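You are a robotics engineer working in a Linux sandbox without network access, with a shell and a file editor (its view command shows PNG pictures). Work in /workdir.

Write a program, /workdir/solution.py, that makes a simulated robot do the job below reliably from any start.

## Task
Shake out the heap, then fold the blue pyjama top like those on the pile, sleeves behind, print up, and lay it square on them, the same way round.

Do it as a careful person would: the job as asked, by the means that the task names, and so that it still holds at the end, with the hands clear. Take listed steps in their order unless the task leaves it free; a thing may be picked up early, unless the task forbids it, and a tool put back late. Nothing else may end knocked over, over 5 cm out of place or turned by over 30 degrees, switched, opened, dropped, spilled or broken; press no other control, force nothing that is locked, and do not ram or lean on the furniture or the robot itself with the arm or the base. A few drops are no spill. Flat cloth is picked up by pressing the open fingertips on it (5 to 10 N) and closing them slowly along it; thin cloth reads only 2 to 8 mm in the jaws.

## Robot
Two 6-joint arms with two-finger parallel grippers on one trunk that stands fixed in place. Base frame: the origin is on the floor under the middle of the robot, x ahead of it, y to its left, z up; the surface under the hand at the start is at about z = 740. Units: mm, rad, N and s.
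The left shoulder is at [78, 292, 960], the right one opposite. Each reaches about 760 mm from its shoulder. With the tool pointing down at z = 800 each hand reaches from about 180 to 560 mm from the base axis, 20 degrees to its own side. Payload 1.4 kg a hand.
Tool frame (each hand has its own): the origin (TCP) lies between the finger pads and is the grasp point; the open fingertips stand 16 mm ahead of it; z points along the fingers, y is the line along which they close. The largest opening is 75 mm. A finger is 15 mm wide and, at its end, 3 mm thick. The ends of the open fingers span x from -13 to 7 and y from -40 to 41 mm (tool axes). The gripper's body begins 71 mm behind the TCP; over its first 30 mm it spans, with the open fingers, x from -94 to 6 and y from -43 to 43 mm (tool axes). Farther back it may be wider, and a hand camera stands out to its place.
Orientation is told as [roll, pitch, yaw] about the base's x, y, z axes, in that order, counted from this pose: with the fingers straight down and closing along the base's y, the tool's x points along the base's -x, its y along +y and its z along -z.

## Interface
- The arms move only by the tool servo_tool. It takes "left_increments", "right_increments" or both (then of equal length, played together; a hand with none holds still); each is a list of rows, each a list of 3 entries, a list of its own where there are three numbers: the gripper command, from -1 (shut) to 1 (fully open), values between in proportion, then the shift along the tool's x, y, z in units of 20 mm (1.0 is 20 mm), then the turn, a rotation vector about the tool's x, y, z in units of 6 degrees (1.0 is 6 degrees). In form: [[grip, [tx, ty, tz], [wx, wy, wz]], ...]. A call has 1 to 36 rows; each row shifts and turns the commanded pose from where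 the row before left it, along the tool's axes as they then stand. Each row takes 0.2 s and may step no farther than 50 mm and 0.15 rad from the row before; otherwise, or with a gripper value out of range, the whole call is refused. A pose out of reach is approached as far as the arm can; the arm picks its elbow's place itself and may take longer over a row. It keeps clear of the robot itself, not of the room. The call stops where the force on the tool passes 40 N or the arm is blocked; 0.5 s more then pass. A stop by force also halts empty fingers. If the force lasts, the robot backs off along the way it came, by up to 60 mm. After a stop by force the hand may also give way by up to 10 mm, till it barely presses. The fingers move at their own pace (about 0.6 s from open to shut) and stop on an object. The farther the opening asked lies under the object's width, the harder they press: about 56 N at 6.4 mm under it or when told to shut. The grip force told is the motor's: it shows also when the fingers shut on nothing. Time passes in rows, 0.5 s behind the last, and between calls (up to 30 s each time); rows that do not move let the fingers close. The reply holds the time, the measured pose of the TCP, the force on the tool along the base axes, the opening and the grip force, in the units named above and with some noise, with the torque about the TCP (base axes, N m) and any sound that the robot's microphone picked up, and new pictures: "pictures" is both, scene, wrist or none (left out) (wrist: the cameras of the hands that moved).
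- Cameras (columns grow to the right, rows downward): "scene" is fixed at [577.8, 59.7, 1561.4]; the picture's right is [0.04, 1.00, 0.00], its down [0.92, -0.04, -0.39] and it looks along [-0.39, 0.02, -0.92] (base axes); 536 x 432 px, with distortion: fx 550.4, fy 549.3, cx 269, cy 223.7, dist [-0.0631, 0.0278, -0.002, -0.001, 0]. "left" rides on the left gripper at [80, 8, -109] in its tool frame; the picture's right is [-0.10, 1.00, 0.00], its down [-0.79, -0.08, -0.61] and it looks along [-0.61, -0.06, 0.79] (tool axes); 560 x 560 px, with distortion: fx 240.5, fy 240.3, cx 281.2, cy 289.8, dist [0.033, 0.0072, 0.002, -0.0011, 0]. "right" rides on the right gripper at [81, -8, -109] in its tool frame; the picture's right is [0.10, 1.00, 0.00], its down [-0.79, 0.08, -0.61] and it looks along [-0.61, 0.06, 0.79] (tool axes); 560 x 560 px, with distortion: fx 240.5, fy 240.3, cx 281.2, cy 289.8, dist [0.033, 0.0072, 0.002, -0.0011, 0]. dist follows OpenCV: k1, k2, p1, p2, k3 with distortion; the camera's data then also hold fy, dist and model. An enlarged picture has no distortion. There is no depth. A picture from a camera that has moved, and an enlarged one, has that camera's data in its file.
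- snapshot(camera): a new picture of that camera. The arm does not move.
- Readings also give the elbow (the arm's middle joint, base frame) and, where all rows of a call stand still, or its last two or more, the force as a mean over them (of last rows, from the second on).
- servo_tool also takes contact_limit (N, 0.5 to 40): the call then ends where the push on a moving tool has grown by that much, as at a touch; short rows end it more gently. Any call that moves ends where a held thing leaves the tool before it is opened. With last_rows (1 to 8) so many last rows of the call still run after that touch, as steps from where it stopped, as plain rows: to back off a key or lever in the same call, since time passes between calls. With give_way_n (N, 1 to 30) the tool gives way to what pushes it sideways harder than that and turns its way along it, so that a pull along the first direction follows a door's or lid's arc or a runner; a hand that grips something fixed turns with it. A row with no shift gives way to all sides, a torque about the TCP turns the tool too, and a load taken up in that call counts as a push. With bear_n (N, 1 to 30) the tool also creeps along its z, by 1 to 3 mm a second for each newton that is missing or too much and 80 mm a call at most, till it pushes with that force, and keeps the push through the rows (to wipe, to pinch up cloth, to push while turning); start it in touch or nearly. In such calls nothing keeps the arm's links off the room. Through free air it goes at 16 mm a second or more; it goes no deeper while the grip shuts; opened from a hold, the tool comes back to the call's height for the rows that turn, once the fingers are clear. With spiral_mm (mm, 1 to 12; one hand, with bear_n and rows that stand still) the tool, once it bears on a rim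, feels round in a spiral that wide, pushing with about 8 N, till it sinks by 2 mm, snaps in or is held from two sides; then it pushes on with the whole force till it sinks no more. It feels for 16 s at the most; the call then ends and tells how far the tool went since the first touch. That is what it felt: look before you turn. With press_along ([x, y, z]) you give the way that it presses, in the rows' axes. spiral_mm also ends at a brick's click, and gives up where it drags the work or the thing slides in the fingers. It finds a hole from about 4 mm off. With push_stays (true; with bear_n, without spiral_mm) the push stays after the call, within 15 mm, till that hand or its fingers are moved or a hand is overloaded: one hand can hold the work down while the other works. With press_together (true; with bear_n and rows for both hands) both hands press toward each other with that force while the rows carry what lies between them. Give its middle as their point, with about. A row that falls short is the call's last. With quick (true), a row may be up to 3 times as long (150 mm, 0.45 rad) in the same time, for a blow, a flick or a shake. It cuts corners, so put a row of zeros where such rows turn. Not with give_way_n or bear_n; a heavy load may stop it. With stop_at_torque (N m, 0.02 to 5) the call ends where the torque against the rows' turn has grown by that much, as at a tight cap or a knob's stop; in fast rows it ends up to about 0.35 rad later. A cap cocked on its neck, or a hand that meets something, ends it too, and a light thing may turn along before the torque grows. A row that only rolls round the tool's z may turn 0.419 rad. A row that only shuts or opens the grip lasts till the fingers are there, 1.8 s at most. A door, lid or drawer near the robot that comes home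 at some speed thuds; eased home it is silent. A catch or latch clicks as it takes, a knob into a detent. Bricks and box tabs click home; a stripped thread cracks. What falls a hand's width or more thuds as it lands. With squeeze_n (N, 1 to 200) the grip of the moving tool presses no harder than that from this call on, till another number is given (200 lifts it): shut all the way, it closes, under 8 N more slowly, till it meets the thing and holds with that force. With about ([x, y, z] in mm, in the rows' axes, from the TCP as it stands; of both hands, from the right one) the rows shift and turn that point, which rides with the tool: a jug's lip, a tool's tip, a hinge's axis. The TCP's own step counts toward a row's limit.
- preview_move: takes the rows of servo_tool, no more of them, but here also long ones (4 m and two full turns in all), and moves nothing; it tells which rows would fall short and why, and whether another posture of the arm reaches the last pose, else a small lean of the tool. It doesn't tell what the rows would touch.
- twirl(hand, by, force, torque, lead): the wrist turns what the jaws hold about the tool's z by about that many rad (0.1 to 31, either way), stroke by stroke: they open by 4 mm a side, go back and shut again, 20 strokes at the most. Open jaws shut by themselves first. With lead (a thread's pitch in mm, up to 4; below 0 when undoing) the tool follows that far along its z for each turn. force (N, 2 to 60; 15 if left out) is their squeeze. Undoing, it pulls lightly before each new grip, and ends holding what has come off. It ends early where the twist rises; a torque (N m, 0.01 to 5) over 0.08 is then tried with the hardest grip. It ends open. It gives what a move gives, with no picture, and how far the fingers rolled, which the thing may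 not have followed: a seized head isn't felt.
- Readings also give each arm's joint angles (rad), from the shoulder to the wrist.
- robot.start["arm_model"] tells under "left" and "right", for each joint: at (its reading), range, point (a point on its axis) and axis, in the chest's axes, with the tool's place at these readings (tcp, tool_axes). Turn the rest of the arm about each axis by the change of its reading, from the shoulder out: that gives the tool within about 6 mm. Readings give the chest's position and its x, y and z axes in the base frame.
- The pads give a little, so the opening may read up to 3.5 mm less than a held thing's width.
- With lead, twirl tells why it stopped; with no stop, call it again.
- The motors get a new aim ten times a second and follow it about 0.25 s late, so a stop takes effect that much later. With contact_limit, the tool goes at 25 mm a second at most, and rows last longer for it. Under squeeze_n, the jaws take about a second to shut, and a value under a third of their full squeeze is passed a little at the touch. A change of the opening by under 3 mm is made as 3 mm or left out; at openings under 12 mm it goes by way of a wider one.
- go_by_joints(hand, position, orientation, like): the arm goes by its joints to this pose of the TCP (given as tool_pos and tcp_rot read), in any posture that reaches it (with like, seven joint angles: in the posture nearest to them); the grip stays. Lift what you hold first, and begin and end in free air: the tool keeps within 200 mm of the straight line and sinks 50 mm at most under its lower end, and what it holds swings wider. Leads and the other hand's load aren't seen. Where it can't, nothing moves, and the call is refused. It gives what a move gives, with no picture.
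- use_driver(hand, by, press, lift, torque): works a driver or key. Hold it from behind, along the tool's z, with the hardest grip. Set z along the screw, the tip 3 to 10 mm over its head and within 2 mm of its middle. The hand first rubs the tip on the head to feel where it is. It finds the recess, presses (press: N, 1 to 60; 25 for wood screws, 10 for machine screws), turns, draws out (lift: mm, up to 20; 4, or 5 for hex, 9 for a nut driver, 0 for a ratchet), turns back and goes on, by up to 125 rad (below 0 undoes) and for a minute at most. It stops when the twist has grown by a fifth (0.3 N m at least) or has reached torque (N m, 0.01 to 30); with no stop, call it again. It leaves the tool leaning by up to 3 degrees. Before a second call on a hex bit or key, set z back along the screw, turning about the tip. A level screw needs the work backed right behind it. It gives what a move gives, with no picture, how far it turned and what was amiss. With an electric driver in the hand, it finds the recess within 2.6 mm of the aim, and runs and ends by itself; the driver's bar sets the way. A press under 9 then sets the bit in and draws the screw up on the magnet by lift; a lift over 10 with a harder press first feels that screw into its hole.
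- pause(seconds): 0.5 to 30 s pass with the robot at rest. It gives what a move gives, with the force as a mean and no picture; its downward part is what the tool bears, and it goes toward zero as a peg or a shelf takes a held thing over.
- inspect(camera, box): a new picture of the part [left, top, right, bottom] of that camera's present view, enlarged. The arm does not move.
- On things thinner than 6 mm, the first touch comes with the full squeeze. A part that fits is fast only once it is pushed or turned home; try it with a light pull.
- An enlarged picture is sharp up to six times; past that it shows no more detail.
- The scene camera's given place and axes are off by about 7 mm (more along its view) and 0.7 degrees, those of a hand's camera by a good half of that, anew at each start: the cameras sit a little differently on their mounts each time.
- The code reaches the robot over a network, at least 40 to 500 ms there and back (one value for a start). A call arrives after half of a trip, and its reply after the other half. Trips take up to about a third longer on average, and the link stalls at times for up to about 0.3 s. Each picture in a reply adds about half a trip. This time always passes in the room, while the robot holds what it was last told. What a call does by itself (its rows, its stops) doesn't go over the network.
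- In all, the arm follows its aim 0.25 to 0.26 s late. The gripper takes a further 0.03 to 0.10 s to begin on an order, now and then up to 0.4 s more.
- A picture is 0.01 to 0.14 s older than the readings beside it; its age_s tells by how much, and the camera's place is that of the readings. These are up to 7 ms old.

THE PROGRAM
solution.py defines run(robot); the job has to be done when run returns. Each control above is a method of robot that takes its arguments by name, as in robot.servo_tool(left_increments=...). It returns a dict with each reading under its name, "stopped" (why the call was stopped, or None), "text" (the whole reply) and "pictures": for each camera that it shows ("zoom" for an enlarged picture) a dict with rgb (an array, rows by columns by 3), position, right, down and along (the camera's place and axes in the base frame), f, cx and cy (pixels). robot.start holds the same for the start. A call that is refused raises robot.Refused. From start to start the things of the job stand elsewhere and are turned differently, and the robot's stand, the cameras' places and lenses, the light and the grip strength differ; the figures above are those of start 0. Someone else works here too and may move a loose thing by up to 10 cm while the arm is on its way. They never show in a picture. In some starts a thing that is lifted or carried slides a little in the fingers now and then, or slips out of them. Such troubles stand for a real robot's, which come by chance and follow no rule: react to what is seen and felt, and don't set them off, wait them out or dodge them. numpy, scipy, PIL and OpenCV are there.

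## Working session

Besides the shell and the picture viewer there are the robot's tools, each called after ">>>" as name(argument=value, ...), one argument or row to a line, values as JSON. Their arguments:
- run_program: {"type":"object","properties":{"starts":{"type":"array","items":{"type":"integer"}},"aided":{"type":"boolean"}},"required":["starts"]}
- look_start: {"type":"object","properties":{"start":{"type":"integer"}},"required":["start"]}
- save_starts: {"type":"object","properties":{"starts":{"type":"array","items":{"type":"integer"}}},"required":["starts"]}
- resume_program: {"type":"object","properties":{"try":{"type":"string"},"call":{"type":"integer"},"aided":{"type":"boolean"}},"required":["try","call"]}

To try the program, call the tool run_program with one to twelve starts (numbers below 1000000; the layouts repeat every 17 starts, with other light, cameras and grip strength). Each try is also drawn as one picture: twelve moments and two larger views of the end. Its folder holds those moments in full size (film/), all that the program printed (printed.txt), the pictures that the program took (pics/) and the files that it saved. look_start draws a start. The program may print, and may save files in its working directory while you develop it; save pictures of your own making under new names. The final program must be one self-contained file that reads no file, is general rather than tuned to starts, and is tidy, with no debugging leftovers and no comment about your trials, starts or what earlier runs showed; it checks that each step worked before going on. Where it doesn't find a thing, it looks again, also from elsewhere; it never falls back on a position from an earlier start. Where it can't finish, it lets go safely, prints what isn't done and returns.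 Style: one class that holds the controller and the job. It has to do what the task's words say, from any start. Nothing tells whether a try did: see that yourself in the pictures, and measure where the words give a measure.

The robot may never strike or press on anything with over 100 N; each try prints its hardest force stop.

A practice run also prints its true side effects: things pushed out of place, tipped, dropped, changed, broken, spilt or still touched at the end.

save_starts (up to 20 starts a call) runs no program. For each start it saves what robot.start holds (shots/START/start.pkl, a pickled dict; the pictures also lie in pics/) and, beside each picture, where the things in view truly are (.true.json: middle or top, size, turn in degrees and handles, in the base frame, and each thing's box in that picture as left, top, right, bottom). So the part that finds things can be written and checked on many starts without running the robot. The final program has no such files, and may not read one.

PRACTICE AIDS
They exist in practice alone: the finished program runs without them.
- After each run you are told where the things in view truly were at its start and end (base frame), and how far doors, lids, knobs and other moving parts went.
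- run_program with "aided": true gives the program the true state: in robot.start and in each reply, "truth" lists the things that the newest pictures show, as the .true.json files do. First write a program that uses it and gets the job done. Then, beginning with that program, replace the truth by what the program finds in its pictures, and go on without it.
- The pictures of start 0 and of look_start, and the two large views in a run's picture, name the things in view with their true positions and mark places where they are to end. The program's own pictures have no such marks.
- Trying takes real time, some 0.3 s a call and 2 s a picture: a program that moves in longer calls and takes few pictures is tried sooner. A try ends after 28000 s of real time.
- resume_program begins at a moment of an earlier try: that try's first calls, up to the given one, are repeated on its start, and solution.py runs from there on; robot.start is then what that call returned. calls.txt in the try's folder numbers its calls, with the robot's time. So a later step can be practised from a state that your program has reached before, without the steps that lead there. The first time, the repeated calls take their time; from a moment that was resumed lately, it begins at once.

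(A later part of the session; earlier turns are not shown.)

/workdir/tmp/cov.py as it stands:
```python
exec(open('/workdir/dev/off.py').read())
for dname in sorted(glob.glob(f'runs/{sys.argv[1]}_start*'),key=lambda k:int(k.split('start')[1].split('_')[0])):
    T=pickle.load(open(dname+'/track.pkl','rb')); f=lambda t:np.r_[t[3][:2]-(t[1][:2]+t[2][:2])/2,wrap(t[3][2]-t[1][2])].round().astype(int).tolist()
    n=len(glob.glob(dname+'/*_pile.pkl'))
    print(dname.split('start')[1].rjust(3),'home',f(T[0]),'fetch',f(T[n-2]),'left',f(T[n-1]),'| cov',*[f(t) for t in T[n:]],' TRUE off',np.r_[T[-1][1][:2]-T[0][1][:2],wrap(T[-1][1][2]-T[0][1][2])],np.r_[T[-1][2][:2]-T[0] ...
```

View /workdir/tmp/a.png

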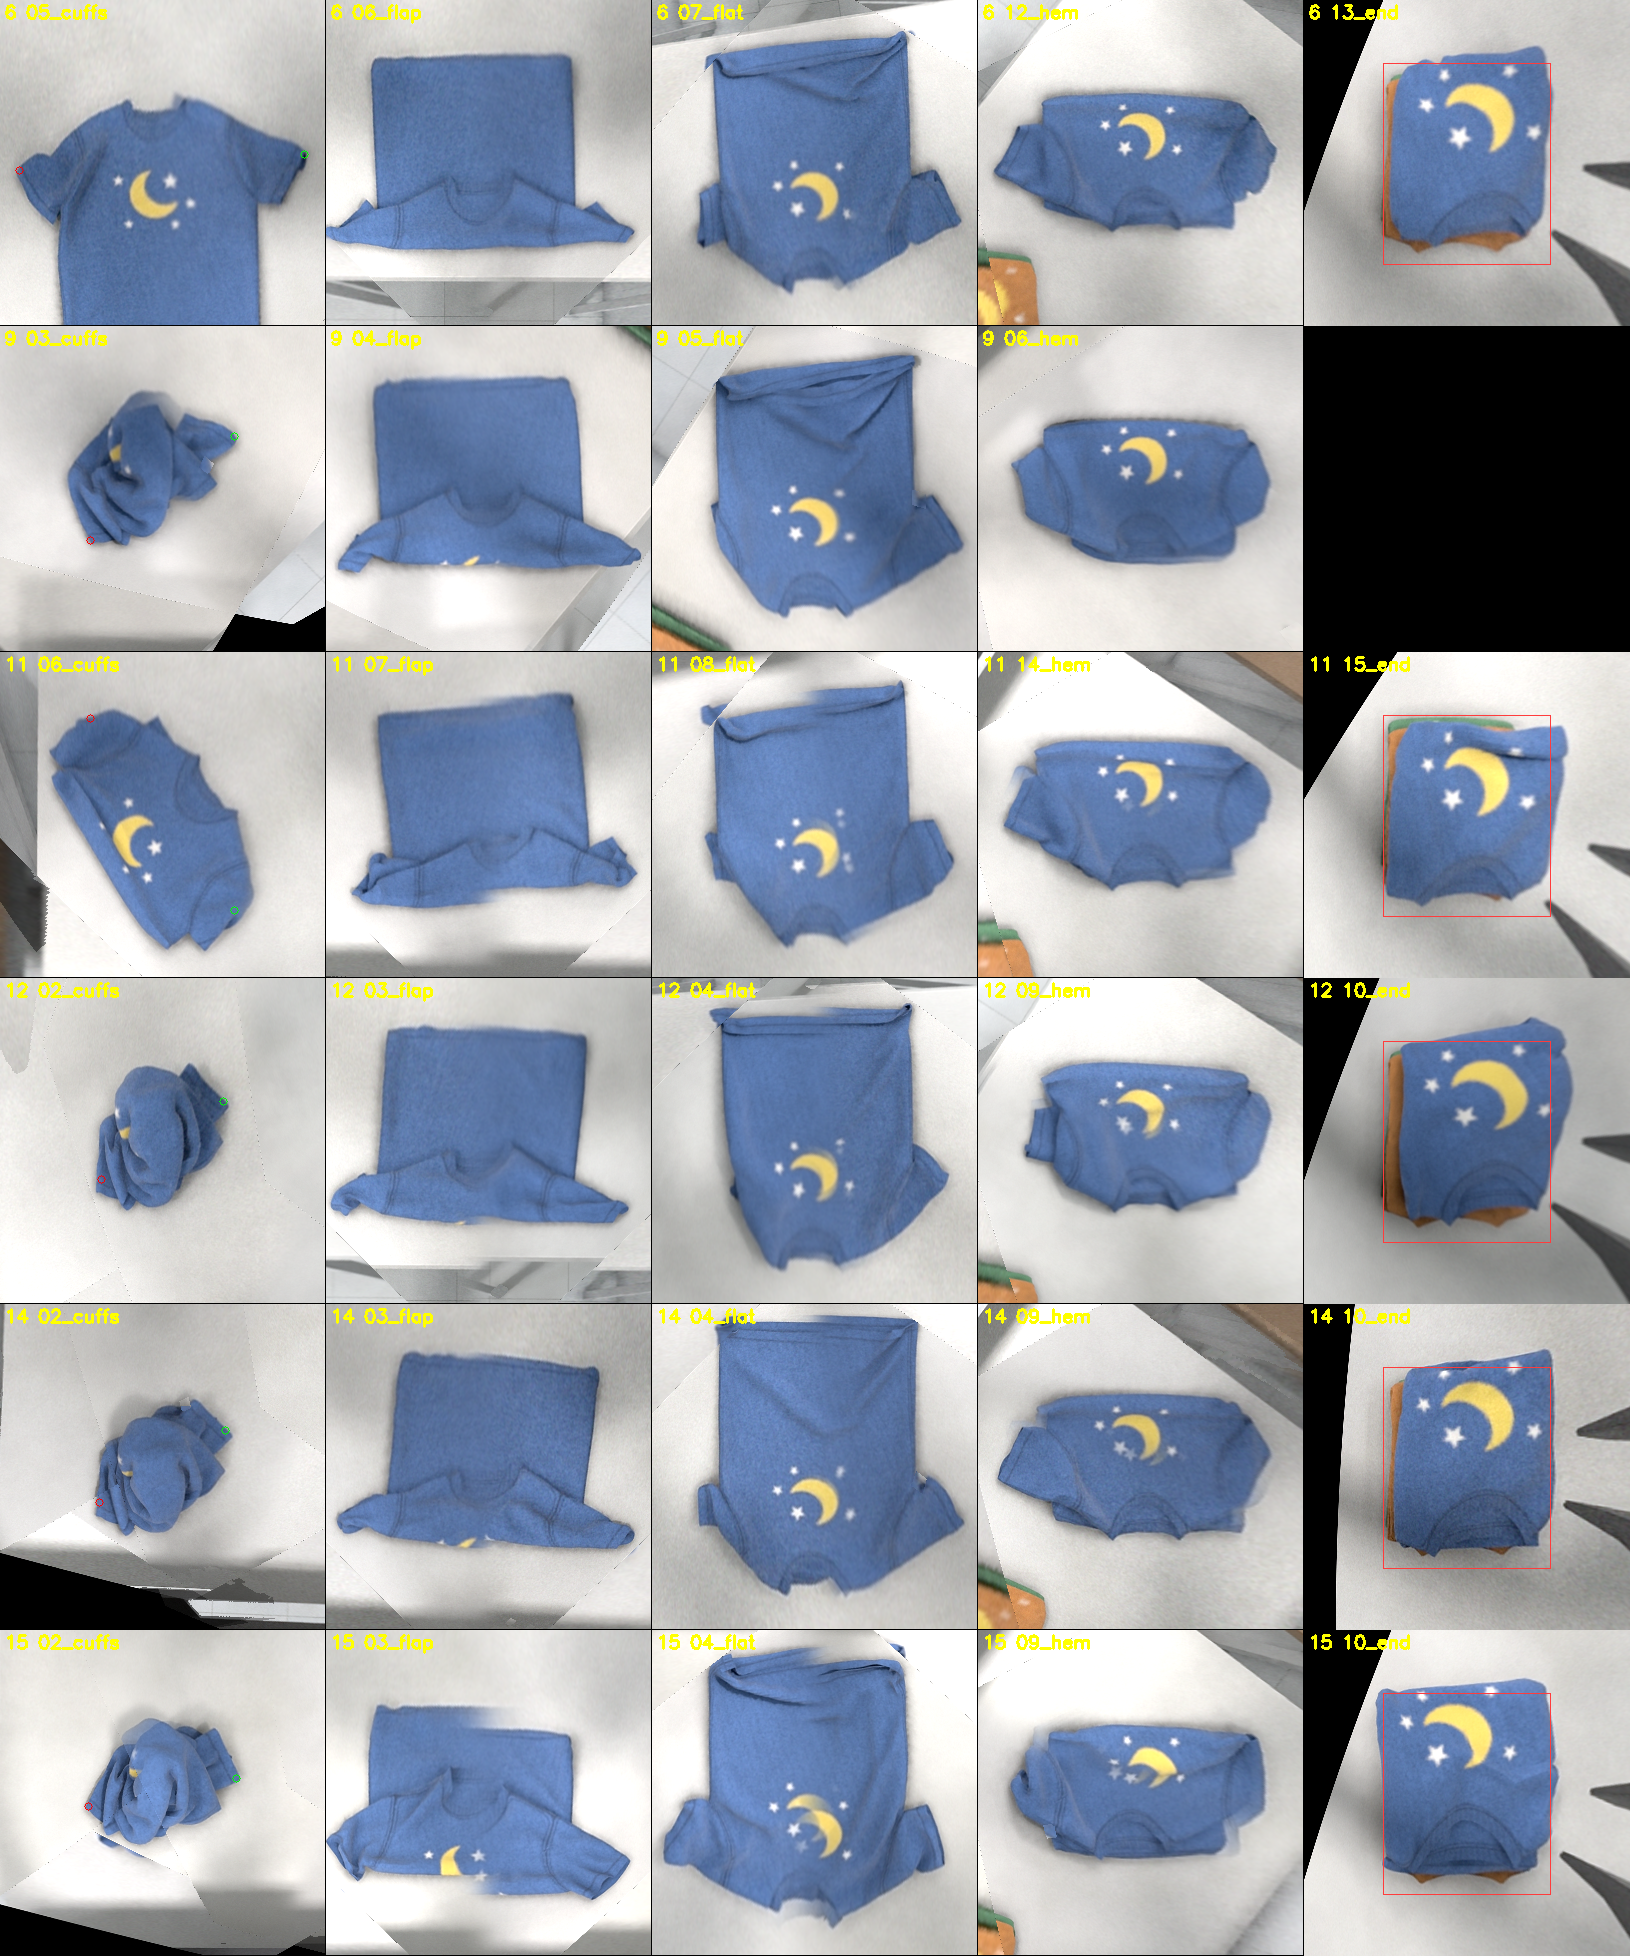

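```bash
cd /workdir && for k in 0 3 6 12 2 4 5 7 11 14 15; do d=runs/029_start$k; echo "== $k $(grep -E '^SCORE' $d/log.txt | sed 's/.*own/own/') $(grep '^line width' $d/log.txt | cut -c12-22) L: $(grep -B5 -A1 '^line width' $d/log.txt | grep -E '^t ' | sed 's/.*| l.* g\([0-9.]*\) | r.*/\1/' | tr '\n' ' ') R: $(grep -B5 -A1 '^line width' $d/log.txt | grep -E '^t ' | sed 's/.* g//' | tr '\n' ' ')"; done; grep -A40 "^HALF" runs/029_start9/log.txt | cut -c1-150 | head -48; tail -12 runs/029_start3/calls.txt | cut -c1-100
```

```text
== 0 own [[37, 11], [45, -14], [-4, 15], [-42, -47]] {'right': 5 L: 44.4 44.4 7.5 6.9 4.5 4.5  R: 44.1 44.1 3.9 3.6 3.6 3.6 
== 3 own [[-26, -37], [-71, 56], [-1, 28], [-12, -36]] {'right': 4 L: 44.5 6.1 6.1 6.1 6.1 5.7  R: 44.1 6.8 6.1 3.4 3.0 3.0 
== 6 own [[10, 18], [59, -22], [8, 26], [-58, -41]] {'right': 4 L: 43.9 43.9 6.7 4.1 3.8 3.8  R: 43.9 43.9 3.1 2.9 2.9 2.9 
== 12 own [[-18, 15], [-65, 56], [10, 46], [-76, -6]] {'right': 4 L: 44.1 44.1 4.3 4.2 4.1 3.9  R: 44.0 44.0 2.7 2.7 2.7 2.7 
== 2 own [[77, 8], [74, -33], [8, 41], [-14, -20]] {'right': 4 L: 44.0 44.0 5.1 4.9 4.8 4.8  R: 43.9 43.8 6.4 4.9 5.0 4.9 
== 4 own [[81, 13], [79, -14], [2, 45], [-15, -31]] {'right': 4 L: 43.8 43.8 3.8 3.5 3.5 3.1  R: 43.8 43.8 6.3 5.9 5.9 5.9 
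== 5 own [[86, 34], [64, -15], [16, 31], [-26, -10]] {'right': 4 L: 43.9 4.4 4.2 4.2 4.2 3.9  R: 43.9 5.2 4.9 4.9 4.9 4.9 
== 7 own [[77, 28], [90, -24], [11, 16], [-6, -27]] {'right': 4 L: 43.7 43.7 5.3 3.2 3.2 3.0  R: 43.7 43.7 6.0 5.5 5.5 5.5 
== 11 own [[74, 59], [58, -37], [12, 37], [-23, -8]] {'right': 4 L: 44.0 44.0 4.8 4.6 4.6 4.4  R: 43.6 43.6 6.2 5.1 5.1 5.1 
== 14 own [[64, 12], [80, -31], [19, 54], [-35, -27]] {'right': 4 L: 44.5 3.1 2.7 2.7 2.7 2.7  R: 43.7 5.5 5.1 5.1 5.1 5.1 
== 15 own [[75, 21], [72, -29], [-34, 26], [-34, -16]] {'right': 4 L: 43.9 6.1 5.0 5.0 4.7 4.7  R: 43.6 4.3 4.0 4.0 4.0 4.0 
HALF L 215 skew 0.9 packet [   0. -208.] [218. 193.] body 0.0
t 161.4 real 775  | l [ 290  300 1090] e[-2 -1  2] F[ 1 -1  2] g25.9
t 164.1 real 778  | r [ 535 -264 1068] e[-4 -1  4] F[-5  1 -2] g26.5
pile score 0.8 644
PILE right true [ 772. -237.] 48.0 seen [-23.    9.3] 2 green [0.2 4.2] -2.0
t 168.7 real 786  | r [ 654 -256  849] e[-4  1  2] F[-6  0  0] g74.9
t 169.9 real 787  | r [ 655 -256  804] e[-1  2  6] F[-10   0   0] g74.9
t 171.5 real 790  | r [ 655 -256  757] e[14  1 34] F[-1  0  7] g74.9
t 175.7 real 798  | r [463 -13 756] e[ 41 -11  40] F[ 6 -2 12] g74.9
t 176.9 real 801  | r [435  -1 756] e[43 -5 41] F[ 7 -2 14] g74.7
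t 178.7 real 804  | r [478  -6 867] e[  1  -4 -11] F[ 3  1 -1] g74.9
t 181.3 real 808  | r [ 442 -115 1038] e[ 1  2 -6] F[5 4 3] g74.9
pile score 0.91 647
PILE right true [555. -91.] -13.0 seen [-18.6  -8.7] 0 green [-6.5  1.6] -3.0
t 185.7 real 815  | r [530 -99 849] e[-1  0  4] F[-12  -4  -1] g74.9
t 186.9 real 816  | r [530 -98 804] e[-2  0  5] F[1 0 2] g74.9
t 188.6 real 819  | r [530 -98 758] e[ 3  3 36] F[ 4  2 12] g74.7
t 190.6 real 824  | r [519 -75 758] e[ 7 -6 35] F[-9 -6 10] g74.5
t 191.6 real 827  | r [516 -66 758] e[ 10 -12  36] F[-7 -7  9] g74.3
t 193.2 real 830  | r [525 -78 864] e[ -1  -4 -12] F[-5 -3 -2] g74.9
t 195.0 real 833  | r [ 442 -115 1038] e[ 3 -2 -5] F[10  5  5] g74.9
pile score 0.91 641
PILE right true [563. -75.] -24.0 seen [-16.4  -9.6] -1 green [-2.4  5.5] -4.0
t 199.0 real 840  | r [527 -86 849] e[-2  0  3] F[-6 -2 -2] g74.9
t 200.2 real 842  | r [527 -86 804] e[-1  1  4] F[-7 -2  0] g74.9
t 201.8 real 845  | r [527 -86 759] e[ 2  4 34] F[ 5  4 12] g74.7
t 203.2 real 849  | r [507 -76 758] e[ 9 -7 36] F[ 9  0 11] g74.3
t 204.2 real 851  | r [501 -66 758] e[ 14 -16  36] F[ 6 -3 12] g74.3
t 205.8 real 854  | r [514 -82 864] e[ -1  -4 -10] F[-5 -3 -3] g74.9
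t 207.6 real 858  | r [ 442 -115 1038] e[ 4 -2 -5] F[4 2 3] g74.9
pile score 0.92 637
PILE right true [563. -74.] -25.0 seen [-16.   -9.7] -1 green [-2.1  4.5] -3.0
t 212.0 real 864  | r [527 -85 849] e[-4  1  4] F[-7 -3 -1] g74.9
t 213.2 real 865  | r [527 -85 804] e[0 2 5] F[1 2 1] g74.9
t 214.8 real 868  | r [527 -85 757] e[ 3  3 36] F[ 6  3 12] g74.7
t 216.2 real 872  | r [507 -77 757] e[10 -7 37] F[ 3 -3 11] g74.5
t 217.2 real 874  | r [500 -66 757] e[ 15 -16  36] F[ 6 -3 12] g74.3
t 218.8 real 876  | r [514 -82 863] e[ 1 -4 -9] F[-7 -4 -2] g74.9
t 220.6 real 879  | r [ 442 -115 1038] e[ 5 -1 -3] F[4 2 2] g74.9
pile score 0.91 642
PILE right true [563. -74.] -25.0 seen [-17.6 -10.1] -1 green [-2.1  4.5] -3.0
129 324.6 s servo_tool
130 326.8 s servo_tool
131 330.9 s servo_tool
132 333.0 s servo_tool
133 334.5 s servo_tool
134 335.7 s servo_tool
135 336.9 s servo_tool
136 338.1 s servo_tool
137 339.2 s servo_tool
138 341.0 s servo_tool
139 343.2 s servo_tool
140 347.0 s servo_tool
```

```bash
cd /workdir && export OMP_NUM_THREADS=1 && python3 tmp/cov.py 029 | cut -c1-330; for d in runs/028_start*; do echo -n "$(grep -B5 -A1 '^line width' $d/log.txt | grep -E '^t ' | sed 's/.* g//' | tail -4 | tr '\n' ' ') | "; done; echo; grep -hE "^(pile at|push to|heights)|stopped|Stopped" runs/029_start2/log.txt | cut -c1-200; grep -h "^heights" runs/029_start{0,3,4,5,7,12,14,15}/log.txt | awk '{$1="";print}' | cut -c1-40 | paste - - - -
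```

```text
  0 home [-17, 5, 0] fetch [-19, 4, 1] left [0, 13, 1] | cov [-22, 18, -1] [-27, 10, 2] [-29, 5, 2] [-31, -9, 6] [-27, 6, 6] [-31, 3, 6]  TRUE off [29.  0. -7.] [27.  2. -8.]
  2 home [-7, 1, 0] fetch [-8, 1, 0] left [-14, 5, 0] | cov [2, 10, -1] [5, 12, -1] [5, 9, 0] [5, 3, -3] [2, 13, 0] [0, 13, 0] [-3, 13, -1] [-6, 17, -1] [-4, 21, 1] [-4, 17, 0] [-3, 14, -1] [-3, 14, -1]  TRUE off [  4. -44.  -1.] [  7. -50.  -2.]
  3 home [-1, -4, 0] fetch [1, -2, -1] left [-6, 13, 0] | cov [1, 16, 0] [6, 18, -1] [1, 16, -2] [-10, 11, 0] [-24, 3, 3] [-24, 2, 2] [-21, 6, 2]  TRUE off [ 17. -12.   1.] [19. -8.  3.]
  4 home [0, 3, 1] fetch [8, 0, 0] left [2, 8, 0] | cov [16, 5, -5] [14, 13, -4] [12, 10, -4] [9, -11, -4] [11, -3, -1] [10, 1, -1] [13, 4, 0] [15, 0, -1] [14, -1, -1]  TRUE off [-4.  4.  0.] [-16.  12.  -4.]
  5 home [4, 7, 1] fetch [12, 8, 0] left [-6, 12, 0] | cov [16, 17, -3] [11, 13, -2] [-3, 19, 2] [-9, 14, 2] [-7, 17, 2] [3, 1, 0] [3, 4, 5]  TRUE off [  3. -29. -11.] [11. -7. -3.]
  6 home [-5, 1, 0] fetch [2, 9, -1] left [-2, 7, 0] | cov  TRUE off [ 38. 229. -56.] [ 35. 229. -56.]
  7 home [6, 6, 1] fetch [3, 1, 1] left [-5, 8, 1] | cov [3, 12, -2] [-8, 16, -2] [-12, 11, 0] [-10, -2, 2] [-13, 1, 2] [-13, 0, 3] [-10, 11, 2]  TRUE off [ 9. -2.  8.] [15.  1.  8.]
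  9 home [-21, -13, 1] fetch [-20, -4, -1] left [-19, -4, 0] | cov  TRUE off [-209.  163.  -73.] [-206.  166.  -74.]
 11 home [0, -5, 1] fetch [7, -4, 0] left [-16, -3, 0] | cov  TRUE off [ 14. 355. -72.] [  8. 364. -71.]
 12 home [-8, 3, 0] fetch [1, 2, -1] left [-18, 5, 0] | cov [2, 24, -5] [-8, 19, -6] [-27, 14, -3] [-34, -6, 0] [-32, 6, 2] [-34, 15, 2] [-32, 15, 1]  TRUE off [ 42. -19.   4.] [ 45. -16.   3.]
 14 home [-15, -6, -3] fetch [-9, -4, -2] left [-20, 0, -2] | cov [-4, 11, -2] [-3, 9, -3] [-9, 4, -3] [-13, 6, -2] [-15, 0, -4] [-12, -3, -4]  TRUE off [-11.   9.  -6.] [-6.  7. -7.]
 15 home [-29, -1, 0] fetch [-23, -3, 0] left [2, 13, 0] | cov [-30, 10, 1] [-33, -2, 3] [-36, -3, 5] [-38, -4, 5] [-41, -4, 4] [-40, -7, 6]  TRUE off [35.  1.  2.] [36. -2.  1.]
6.6 6.3 6.3 6.3  | 4.6 2.9 2.9 2.6  | 7.5 7.0 6.9 6.8  | 6.3 6.1 6.1 6.0  | 5.5 5.2 5.2 3.6  | 6.1 5.1 5.1 5.1  | 6.2 5.4 5.4 5.4  | 5.3 4.9 4.9 4.9  | 4.5 4.5 4.5 4.5  | 4.7 4.4 4.4 4.4  | 4.4 4.1 4.1 4.1  | 5.9 4.5 4.5 4.5  | 
pile at [ 451.3 -256.1] -81 off [-184.4  491.8] -9
push to right [ 439.2 -202.2] -88
heights [2, 4, -3, -1, 0, 0]
pile at [ 440.5 -191.7] -89 off [-248.8  502.1] -18
push to right [ 426.2 -278.9] -95
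heights [0, 2, 1, 1, 0, 0, -1]
pile at [ 428.4 -271.5] -95 off [-177.   465.2] -23
push to right [ 360.9 -411.1] -102
t 257.8 real 1032 ['stopped in row 2 (right hand): the force on the tool passed its limit at 40 N (the readings are from after the stop); the commanded pose is now the measured one'] | r [ 478 -183  7
heights [1, 3, 1, -8, -8, -8, -8, -8, -8, -8]
pile at [ 425.7 -287.2] -101 off [-163.   457.7] -29
push to right [ 373.1 -431.2] -91
heights [0, 0, -5, -2, 0, 2, 1, 1, 1, 1]
pile at [ 390.8 -418.5] -88 off [-49.5 382.8] -17
push to right [ 399.5 -457.8] -73
heights [-2, -1, 0, 1, 2, 2]
pile at [ 396.6 -446. ] -80 off [-21.6 379.6] -9
push to right [ 410.7 -483.7] -65
heights [-5, 0, 0, 1, 3, 3]
pile at [ 406.  -471.7] -72 off [  5.7 380.3] -1
push to right [ 353.9 -516.5] -51
heights [-5, 1, -6, 1, 0, 1, 0]
pile at [ 364.5 -509.1] -46 off [ 28.  329.1] 25
push to right [ 223.8 -564.5] -64
heights [-7, 1, -1, -6, 1, 1, 1, 1, 0, -1]
pile at [ 233.8 -580.5] -52 off [ 54.1 182.5] 19
push to right [ 120.4 -599.2] -68
heights [-7, -5, -2, 0, 1, 0, 1, 1]
pile at [ 133.  -616.4] -60 off [56.2 75.5] 11
push to right [  55.  -612.5] -75
heights [-10, -3, -2, 0, 1, 1, 0]
pile at [  66.2 -622.2] -72 off [40.4 10.4] 0
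push to right [  40.5 -616.4] -76
heights [-9, -4, -2, -1, -1]
pile at [  54.2 -621.2] -74 off [35.7 -0.7] -3
 [-3, 2, 0, -1, 1, 4, 4]	 [-4, 0, 2, 2, 5, 4]	 [-3, 2, 0, -3, -4, 2, 1, 0, 0]	 [-1, 0, 1, -5, -5, 3, 2, 0]
 [0, 0, -5, -3, -5]	 [-2, 3, 3, 4, 4, 5, 5, 5, 4, 4]	 [1, 2, 2, 2, -5, -1, -1, 0, 0, 0]	 [0, 1, -1, 1, 0, 0, -1, 0, 1, 1]
 [1, 3, -3, -2, 0, 1, 1, 1, 0, 0]	 [-3, -2, 1, 8, 10, 10]	 [0, -4, -3, 6, 8, 8]	 [-3, 4, 1, 0, -6, 2, 5, 5]
 [-1, 3, -1, 1, 0, 0, 0, 0, 0, 0]	 [-4, 4, -5, 0, 5, 7, 8, 8, 8]	 [-2, 1, 1, 3, 4, 4, 4, 4]	 [1, 1, -2, -5, -2, 4, 4]
 [-2, 0, -2, -1, -2, 0, 0]	 [-1, 1, -3, -2, -5, -2, 3, 3]	 [-2, -2, 0, 0, 0]	 [-1, 0, 0, 0, 0, -1, 0, 0]
 [3, 1, 1, 3, 5, 5, 4, 2]	 [1, -2, 4, 1, 0, -3, -3, -2, 4, 4]	 [1, 1, 2, 2, 4, 7, 8, 8]	 [0, 2, 0, 3, 4, 7, 8, 10, 10, 9]
 [1, 2, -4, -1, 1, 1, -1, 0]	 [0, 14, 2, -4, -3, -2, 0, 0]	 [0, 0, -5, 1, 0, 0, 2, 4, 3]	 [0, -1, 1, 1, 1, 1, 1, 1, 0, 0]
 [1, 1, 1, 2, 4, 5, 5, 5, 5]	 [2, 2, -1, 2, 1, 1, 2, -3, -1, -1]	 [1, -1, 1, 1, 0, 0, 1, 1, 1]	 [-2, 1, 1, 1, 4, 5, 5, 5]
 [-1, -2, -2, 6, 8, 7, 8, 8]	 [0, 2, 1, -8, -3, 4, 6, 5]	 [-1, 2, 1, 1, 3, 4, 5, 7, 7, 7]	 [-4, 4, -7, -1, 6, 7, 8, 9]
 [-1, 1, -6, 1, 3]	 [0, 0, -1, -1, -5, 0, 0, 1, 1, 0]	 [-3, -1, -1, 3, 2, 2, 0, 1, -1, -1]	 [-6, 1, 0, 7, 10, 11, 12, 12]
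 [-3, 3, 0, 2, -3, -2, -2, 1, 2, 2]	 [-2, 2, 0, -7, -7, -2, 4, 4]	 [-1, 0, 1, 2, 4, 6, 6, 6]	 [-1, 0, -5, -1, 1, 5, 5]
 [0, 5, -3, 3, -3, -3, 0, 1, 0, 0]	 [0, 1, 1, -4, 2, -5, 0, 2, -4, -2]	 [0, 0, 1, -1, -2, -2, -1, -1]	
```

```bash
cd /workdir && ls dev tmp | head -100 && wc -l dev/[a-z]_*.py && cat dev/a_geom.py
```

```text
dev:
a_geom.py
b_arm.py
base.py
c_eye.py
d_map.py
e_hand.py
exp10.py
exp11.py
exp12.py
exp13.py
exp14.py
f_room.py
fake.py
fitcal.py
fitcal2.py
fitcal3.py
fitgap.py
g_pile.py
h_job.py
kin.py
manh.py
mk.sh
off.py
probe3.py
push1.py
sfm.py
show.py
st.py
stage.py
vis.py
z_dev.py

tmp:
a.png
b.png
c.png
col.py
cols.py
cov.py
dbg.py
dbg.txt
dry_start0
dry_start1
dry_start10
dry_start11
dry_start12
dry_start13
dry_start14
dry_start15
dry_start16
dry_start2
dry_start20
dry_start22
dry_start23
dry_start28
dry_start3
dry_start31
dry_start32
dry_start4
dry_start5
dry_start6
dry_start7
dry_start8
dry_start9
fitc.py
fitd.py
jf.py
jf2.py
k1.py
lay.py
laymap.py
layouts.pkl
log.txt
m0.png
m1.png
m1.py
m2.png
m4.txt
m5.txt
manh_4.pkl
manh_5.pkl
manh_8.pkl
o1
o4.txt
o5.txt
o8.txt
op.py
p1.txt
p2.txt
pf.py
pfit.py
pp.py
pt.py
pushsim.py
raw.py
sfm_4.pkl
sfm_5.pkl
sfm_8.pkl
shear.py
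  238 dev/a_geom.py
  182 dev/b_arm.py
  164 dev/c_eye.py
   95 dev/d_map.py
  129 dev/e_hand.py
  155 dev/f_room.py
  188 dev/g_pile.py
  201 dev/h_job.py
   55 dev/z_dev.py
 1407 total
"""Shakes out a crumpled pyjama top, folds it and lays it on the pile of folded ones.

Units are mm, degrees and N, in the robot's base frame. A pose is (position, rotation matrix) of a
hand's TCP. On the garment, s runs from the collar to the hem and t across it from its middle.
"""
import itertools
from collections import namedtuple

import cv2
import numpy as np
from scipy import ndimage
from scipy.optimize import least_squares
from scipy.spatial.transform import Rotation

HANDS = ("left", "right")
TABLE_Z = 740.0
PILE_Z = 782.0
PILE_HALF = np.array([114.5, 94.5])
PILE_GYRATION = 77.0  # of its friction on the table
PUSH_LEAN, PUSH_Z, PUSH_STEP, PUSH_GAIN, PUSH_GRIP = 6, 750.5, 16, 0.4, 0.77
PUSH_EFFORT = {"left": 2.5, "right": 1.0}
MOON = np.array([165.0, -10.0])  # (s, t) of the middle of the print's moon
# The print as discs (s and t from there, radius): the moon, the bite out of it, and the stars.
PRINT_DISCS = [(-8.8, 11.2, 39.8), (-24.1, 30.3, 33.1), (-27, 37, 8), (-32, -46, 5), (10, 67, 5), (38, -31, 5), (42, 41, 5)]
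# Poses (radius, azimuth, z, tilt, spin) of the left and right hand from which the room is first seen.
SURVEY = [((330, 8, 1030, 12, 30), (330, -10, 1030, 12, -30)), ((380, -35, 1060, 23, -30), (320, -55, 1060, 15, 30)),
          ((220, -25, 1110, 32), (220, 25, 1110, 32))]
# Ways (s, height, tilt) along which the hands lay the top down: by its cuffs, by its hem, and by its middle.
CUFF_LAY = [(660, 350, 60), (640, 295, 55), (545, 185, 40), (430, 75, 20), (345, 15, 5)]
HEM_LAY = [(715, 455, 70), (690, 415, 65), (600, 320, 55), (500, 215, 45), (400, 110, 30), (312, 14, 10)]
HALF_LAY = [(290, 250, 45), (260, 205, 45), (150, 140, 35), (50, 55, 25), (10, 12, 20)]
PILE_LAY = [(-58, 305, 30), (17, 250, 35), (115, 196, 45), (88, 192, 45), (42, 130, 40), (0, 80, 40), (-42, 36, 45), (-70, 14, 45)]
LINE_SHAKE = 0
CUFF_INSETS, CUFF_CLOSING, CUFF_OPENING, CUFF_SPIN, CUFF_REACH = [(-10, 0), (12, -12)], 48, 30, 30, 645
HEM_INSET, HEM_CLOSING, HEM_OPENING, HEM_TAUT = (12, 20), 0, 32, 10
HALF_LENGTH, MID_SKEW, MID_INSET, MID_OPENING, MID_TAUT = 221, -1.0, 20, 44, 15
SIDE_FOLD, SHOULDER_INSET, FOLD_INSET, LINE_OPENING, LINE_TAUT, LAY_FORWARD, OFFSET_GAIN = 86, 20, 18, 44, 15, 9, 0.65
UP = np.array([0.0, 0.0, 1.0])
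FINGERS_DOWN = np.diag([-1.0, 1.0, -1.0])
FINGERTIPS = np.array([-3.0, 0.0, 16.0])
FINGER_SLANTS = np.array([[22.0, 12.0], [22.0, -12.0], [0.0, 15.0], [0.0, -15.0]])  # of the shut fingers' edges, about y and x
OPEN_TIP = np.array([5.1, 39.6, 16.0])
CAMERA = np.array([80.0, 0.0, -109.0])
WRIST_TO_TCP = np.array([44.0, 0.0, 166.3])
ARM_BASE = {"left": np.array([60.0, 300.0, 960.0]), "right": np.array([60.0, -300.0, 960.0])}
SHOULDER, UPPER_ARM, FOREARM, FOREARM_BEND, WRIST = 20.0, 264.0, 252.24, 0.24018, 73.9
JOINT_MIN = np.array([-2.58, -1.535, 0.6, -1.535, 0.035, -2.059])
JOINT_MAX = np.array([2.58, 2.059, 3.054, 1.535, 3.106, 2.059])
JOINT_LAG = np.array([4.5, 15, 12, 12, 9.5, 8.3]) / 1000  # how far friction makes a joint trail its command
JOINT_SAG = np.array([0, -2, 7, -1, 0, 0]) / 1000
ARM_STIFFNESS = 65000.0  # N/mm downward, times the square of the reach
PLATFORM = np.array([262.0, 494.0, 935.0])
# Spheres that wrap an arm: link (upper arm, forearm, wrist, tool), x and z on it, radius, and how far the centre
# stays from the platform and from the table.
SPHERE_LINK, SPHERE_X, SPHERE_Z, SPHERE_RADIUS, PLATFORM_GAP, TABLE_GAP = np.array([
    [0, 190, 0, 40, 0, 0], [0, 266, 0, 55, 0, 0], [1, 68, 43, 52, 50, 50], [1, 122, 34, 38, 50, 50],
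    [1, 184, 12, 33, 45, 50], [1, 256, 0, 42, 50, 60], [2, 0, -78, 38, 22, 60], [2, 50, -82, 35, 22, 40],
    [2, 90, -88, 29, 22, 40], [3, -44, -130, 42, 22, 60], [3, -44, -90, 52, 22, 55], [3, -28, -55, 42, 22, 38],
    [3, -10, -25, 26, 22, 15], [3, 0, 0, 20, 22, -99], [3, 25, -115, 18, 22, 25], [3, 80, -109, 22, 22, 26]]).T


def turn(axis, degrees):
    """Rotation matrix about the x (0), y (1) or z (2) axis."""
    c, s = np.cos(np.radians(degrees)), np.sin(np.radians(degrees))
    i, j = (axis + 1) % 3, (axis + 2) % 3
    matrix = np.eye(3)
    matrix[i, i], matrix[i, j], matrix[j, i], matrix[j, j] = c, -s, s, c
    return matrix


def from_rotvec(vector):
    return Rotation.from_rotvec(vector).as_matrix()


def to_rotvec(matrix):
    return Rotation.from_matrix(matrix).as_rotvec()


def unit(degrees):
    return np.stack([np.cos(np.radians(degrees)), np.sin(np.radians(degrees))], axis=-1)


def bearing(vector):
    return np.degrees(np.arctan2(np.asarray(vector)[..., 1], np.asarray(vector)[..., 0]))


def wrap(degrees, period=360.0):
    return (degrees + period / 2) % period - period / 2


def at_height(xy, z):
    return np.array([xy[0], xy[1], z], float)


def attitude(heading, tilt, spin=0.0):
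    """Fingers that lean by tilt toward the heading; at no spin they close across the heading."""
    return turn(2, heading) @ turn(1, -tilt) @ turn(2, spin) @ FINGERS_DOWN


def joints_for(hand, pose):
    """Joint angles (rad) that give a pose; where the arm is too short, the elbow's lies far beyond its range."""
    position, rotation = pose[:2]
    wrist = position - rotation @ WRIST_TO_TCP - ARM_BASE[hand]
    pan = np.arctan2(wrist[1], wrist[0])
    into_plane = turn(2, -np.degrees(pan))
    fingers, wrist = into_plane @ rotation[:, 2], into_plane @ wrist
    side, pitch = np.arcsin(np.clip(fingers[1], -1, 1)), np.arctan2(fingers[0], -fingers[2])
    u, v = wrist[0] - SHOULDER - WRIST * np.sin(pitch), wrist[2] + WRIST * np.cos(pitch)
    span = np.hypot(u, v)
    cosine = (UPPER_ARM ** 2 + span ** 2 - FOREARM ** 2) / (2 * UPPER_ARM * span)
    upper = np.arctan2(v, u) + np.arccos(np.clip(cosine, -1, 1))
    fore = np.arctan2(v - UPPER_ARM * np.sin(upper), u - UPPER_ARM * np.cos(upper)) - FOREARM_BEND
    lacking = max(span - UPPER_ARM - FOREARM, 0) / 50
    roll = (turn(1, -np.degrees(pitch)) @ turn(0, np.degrees(side))).T @ into_plane @ rotation @ FINGERS_DOWN
    return np.array([pan, np.pi / 2 - upper, upper - fore - lacking, np.pi / 2 + fore - pitch, np.pi / 2 + side,
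                     np.arctan2(roll[1, 0], roll[0, 0])])


def pose_for(hand, joints):
    upper = np.pi / 2 - joints[1]
    fore = upper - joints[2] + FOREARM_BEND
    pitch = np.pi - joints[1] - joints[2] - joints[3]
    wrist = np.array([SHOULDER + UPPER_ARM * np.cos(upper) + FOREARM * np.cos(fore) + WRIST * np.sin(pitch), 0.0,
                      UPPER_ARM * np.sin(upper) + FOREARM * np.sin(fore) - WRIST * np.cos(pitch)])
    pan = turn(2, np.degrees(joints[0]))
    rotation = (pan @ turn(1, -np.degrees(pitch)) @ turn(0, np.degrees(joints[4]) - 90)
                @ turn(2, np.degrees(joints[5])) @ FINGERS_DOWN)
    return ARM_BASE[hand] + pan @ wrist + rotation @ WRIST_TO_TCP, rotation


def spheres(hand, pose, joints):
    """Centres of the spheres that wrap an arm."""
    upper = np.pi / 2 - joints[1]
    slopes = np.exp(1j * np.array([upper, upper - joints[2] + FOREARM_BEND, np.pi - joints[1:4].sum()]))
    starts = SHOULDER + np.cumsum([0, UPPER_ARM * slopes[0], FOREARM * slopes[1]])
    on_arm = SPHERE_LINK < 3
    link = SPHERE_LINK[on_arm]
    flat = starts[link] + slopes[link] * (SPHERE_X + 1j * SPHERE_Z)[on_arm]
    arm = ARM_BASE[hand] + np.array([flat.real * np.cos(joints[0]), flat.real * np.sin(joints[0]), flat.imag]).T
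    return np.vstack([arm, pose[0] + np.array([SPHERE_X, SPHERE_Z]).T[~on_arm] @ pose[1][:, ::2].T])


def sphere_gaps(left, right):
    return np.linalg.norm(left[:, None] - right, axis=2) - SPHERE_RADIUS[:, None] - SPHERE_RADIUS


def gap_between(poses):
    """The free space between the two arms at {hand: pose}."""
    return float(sphere_gaps(*(spheres(hand, poses[hand], joints_for(hand, poses[hand])) for hand in HANDS)).min())


def tips_of(pose):
    return pose[0] + pose[1] @ FINGERTIPS


def on_tips(point, rotation):
    """The pose whose lowest fingertip edge is at a point."""
    return np.array(point, float) - rotation @ FINGERTIPS + UP * 9 * abs(rotation[2, 0]), rotation


def raised(pose, height):
    return pose[0] + UP * height, pose[1]


def backed(pose, distance):
    return pose[0] - distance * pose[1][:, 2], pose[1]


def azimuth(hand, point):
    return bearing(np.asarray(point)[..., :2] - ARM_BASE[hand][:2])


def radial_pose(hand, radius, azimuth, z, tilt, spin=0.0):
    return at_height(ARM_BASE[hand][:2] + radius * unit(azimuth), z), attitude(azimuth, tilt, spin)


def off_platform(xy):
    """How far points lie beside the robot's platform, seen from above."""
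    beyond = np.abs(xy) - PLATFORM[:2]
    return np.linalg.norm(np.maximum(beyond, 0), axis=-1) + np.minimum(beyond.max(axis=-1), 0)


def print_pattern():
    """Weights, on cells of 2 mm round the moon's middle, of where the print lies."""
    cells = np.moveaxis(np.mgrid[-80:81:2, -80:81:2], 0, -1)
    outer, inner, *stars = (np.clip((radius - np.linalg.norm(cells - (s, t), axis=2)) / 3 + 0.5, 0, 1)
                            for s, t, radius in PRINT_DISCS)
    pattern = np.maximum(outer - inner, 0) + 1.5 * sum(stars)
    return (pattern / pattern.sum()).astype(np.float32)


def box_pattern(half):
    """Weights, on cells of 2 mm, of a rectangle's rim: positive inside its edges and negative outside."""
    outside = (np.abs(np.moveaxis(np.mgrid[-180:181:2, -180:181:2], 0, -1)) - half).max(axis=2)
    pattern = -np.tanh(outside / 3) * (np.abs(outside) < 26)
    return (pattern / np.abs(pattern).sum()).astype(np.float32)


Outline = namedtuple("Outline", "grid mask z views")  # the cells at height z that the top covers in some views


class Unfinished(Exception):
    """The job cannot go on; the message tells why."""


class Setback(Exception):
    """A step did not work, and the top has to be spread out anew; the message tells why."""


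class Frame:
    """Plane coordinates (s, t) with their origin and the heading of s in the base frame, and a grid on them."""

    def __init__(self, origin, heading, s_range=(-400, 400), t_range=(-400, 400), cell=2.0):
        self.origin, self.heading, self.cell = np.array(origin[:2], float), heading, cell
        self.s, self.t = np.arange(*s_range, cell), np.arange(*t_range, cell)
        self.shape = len(self.s), len(self.t)

    def xy(self, s, t):
        return self.origin + np.multiply.outer(s, unit(self.heading)) + np.multiply.outer(t, unit(self.heading + 90))

    def st(self, xy):
        return (np.asarray(xy)[..., :2] - self.origin) @ np.array([unit(self.heading), unit(self.heading + 90)]).T

    def moved(self, s, t, degrees=0.0):
        return Frame(self.xy(s, t), self.heading + degrees)

    def grid(self, s_range, t_range, cell=2.0):
        return Frame(self.origin, self.heading, s_range, t_range, cell)

    def points(self, z):
        return np.dstack([self.xy(*np.meshgrid(self.s, self.t, indexing="ij")), np.full(self.shape, z)])

    def cells(self, mask):
        """The (s, t) of a mask's cells."""
        return np.c_[self.s[rows], self.t[columns]]
```

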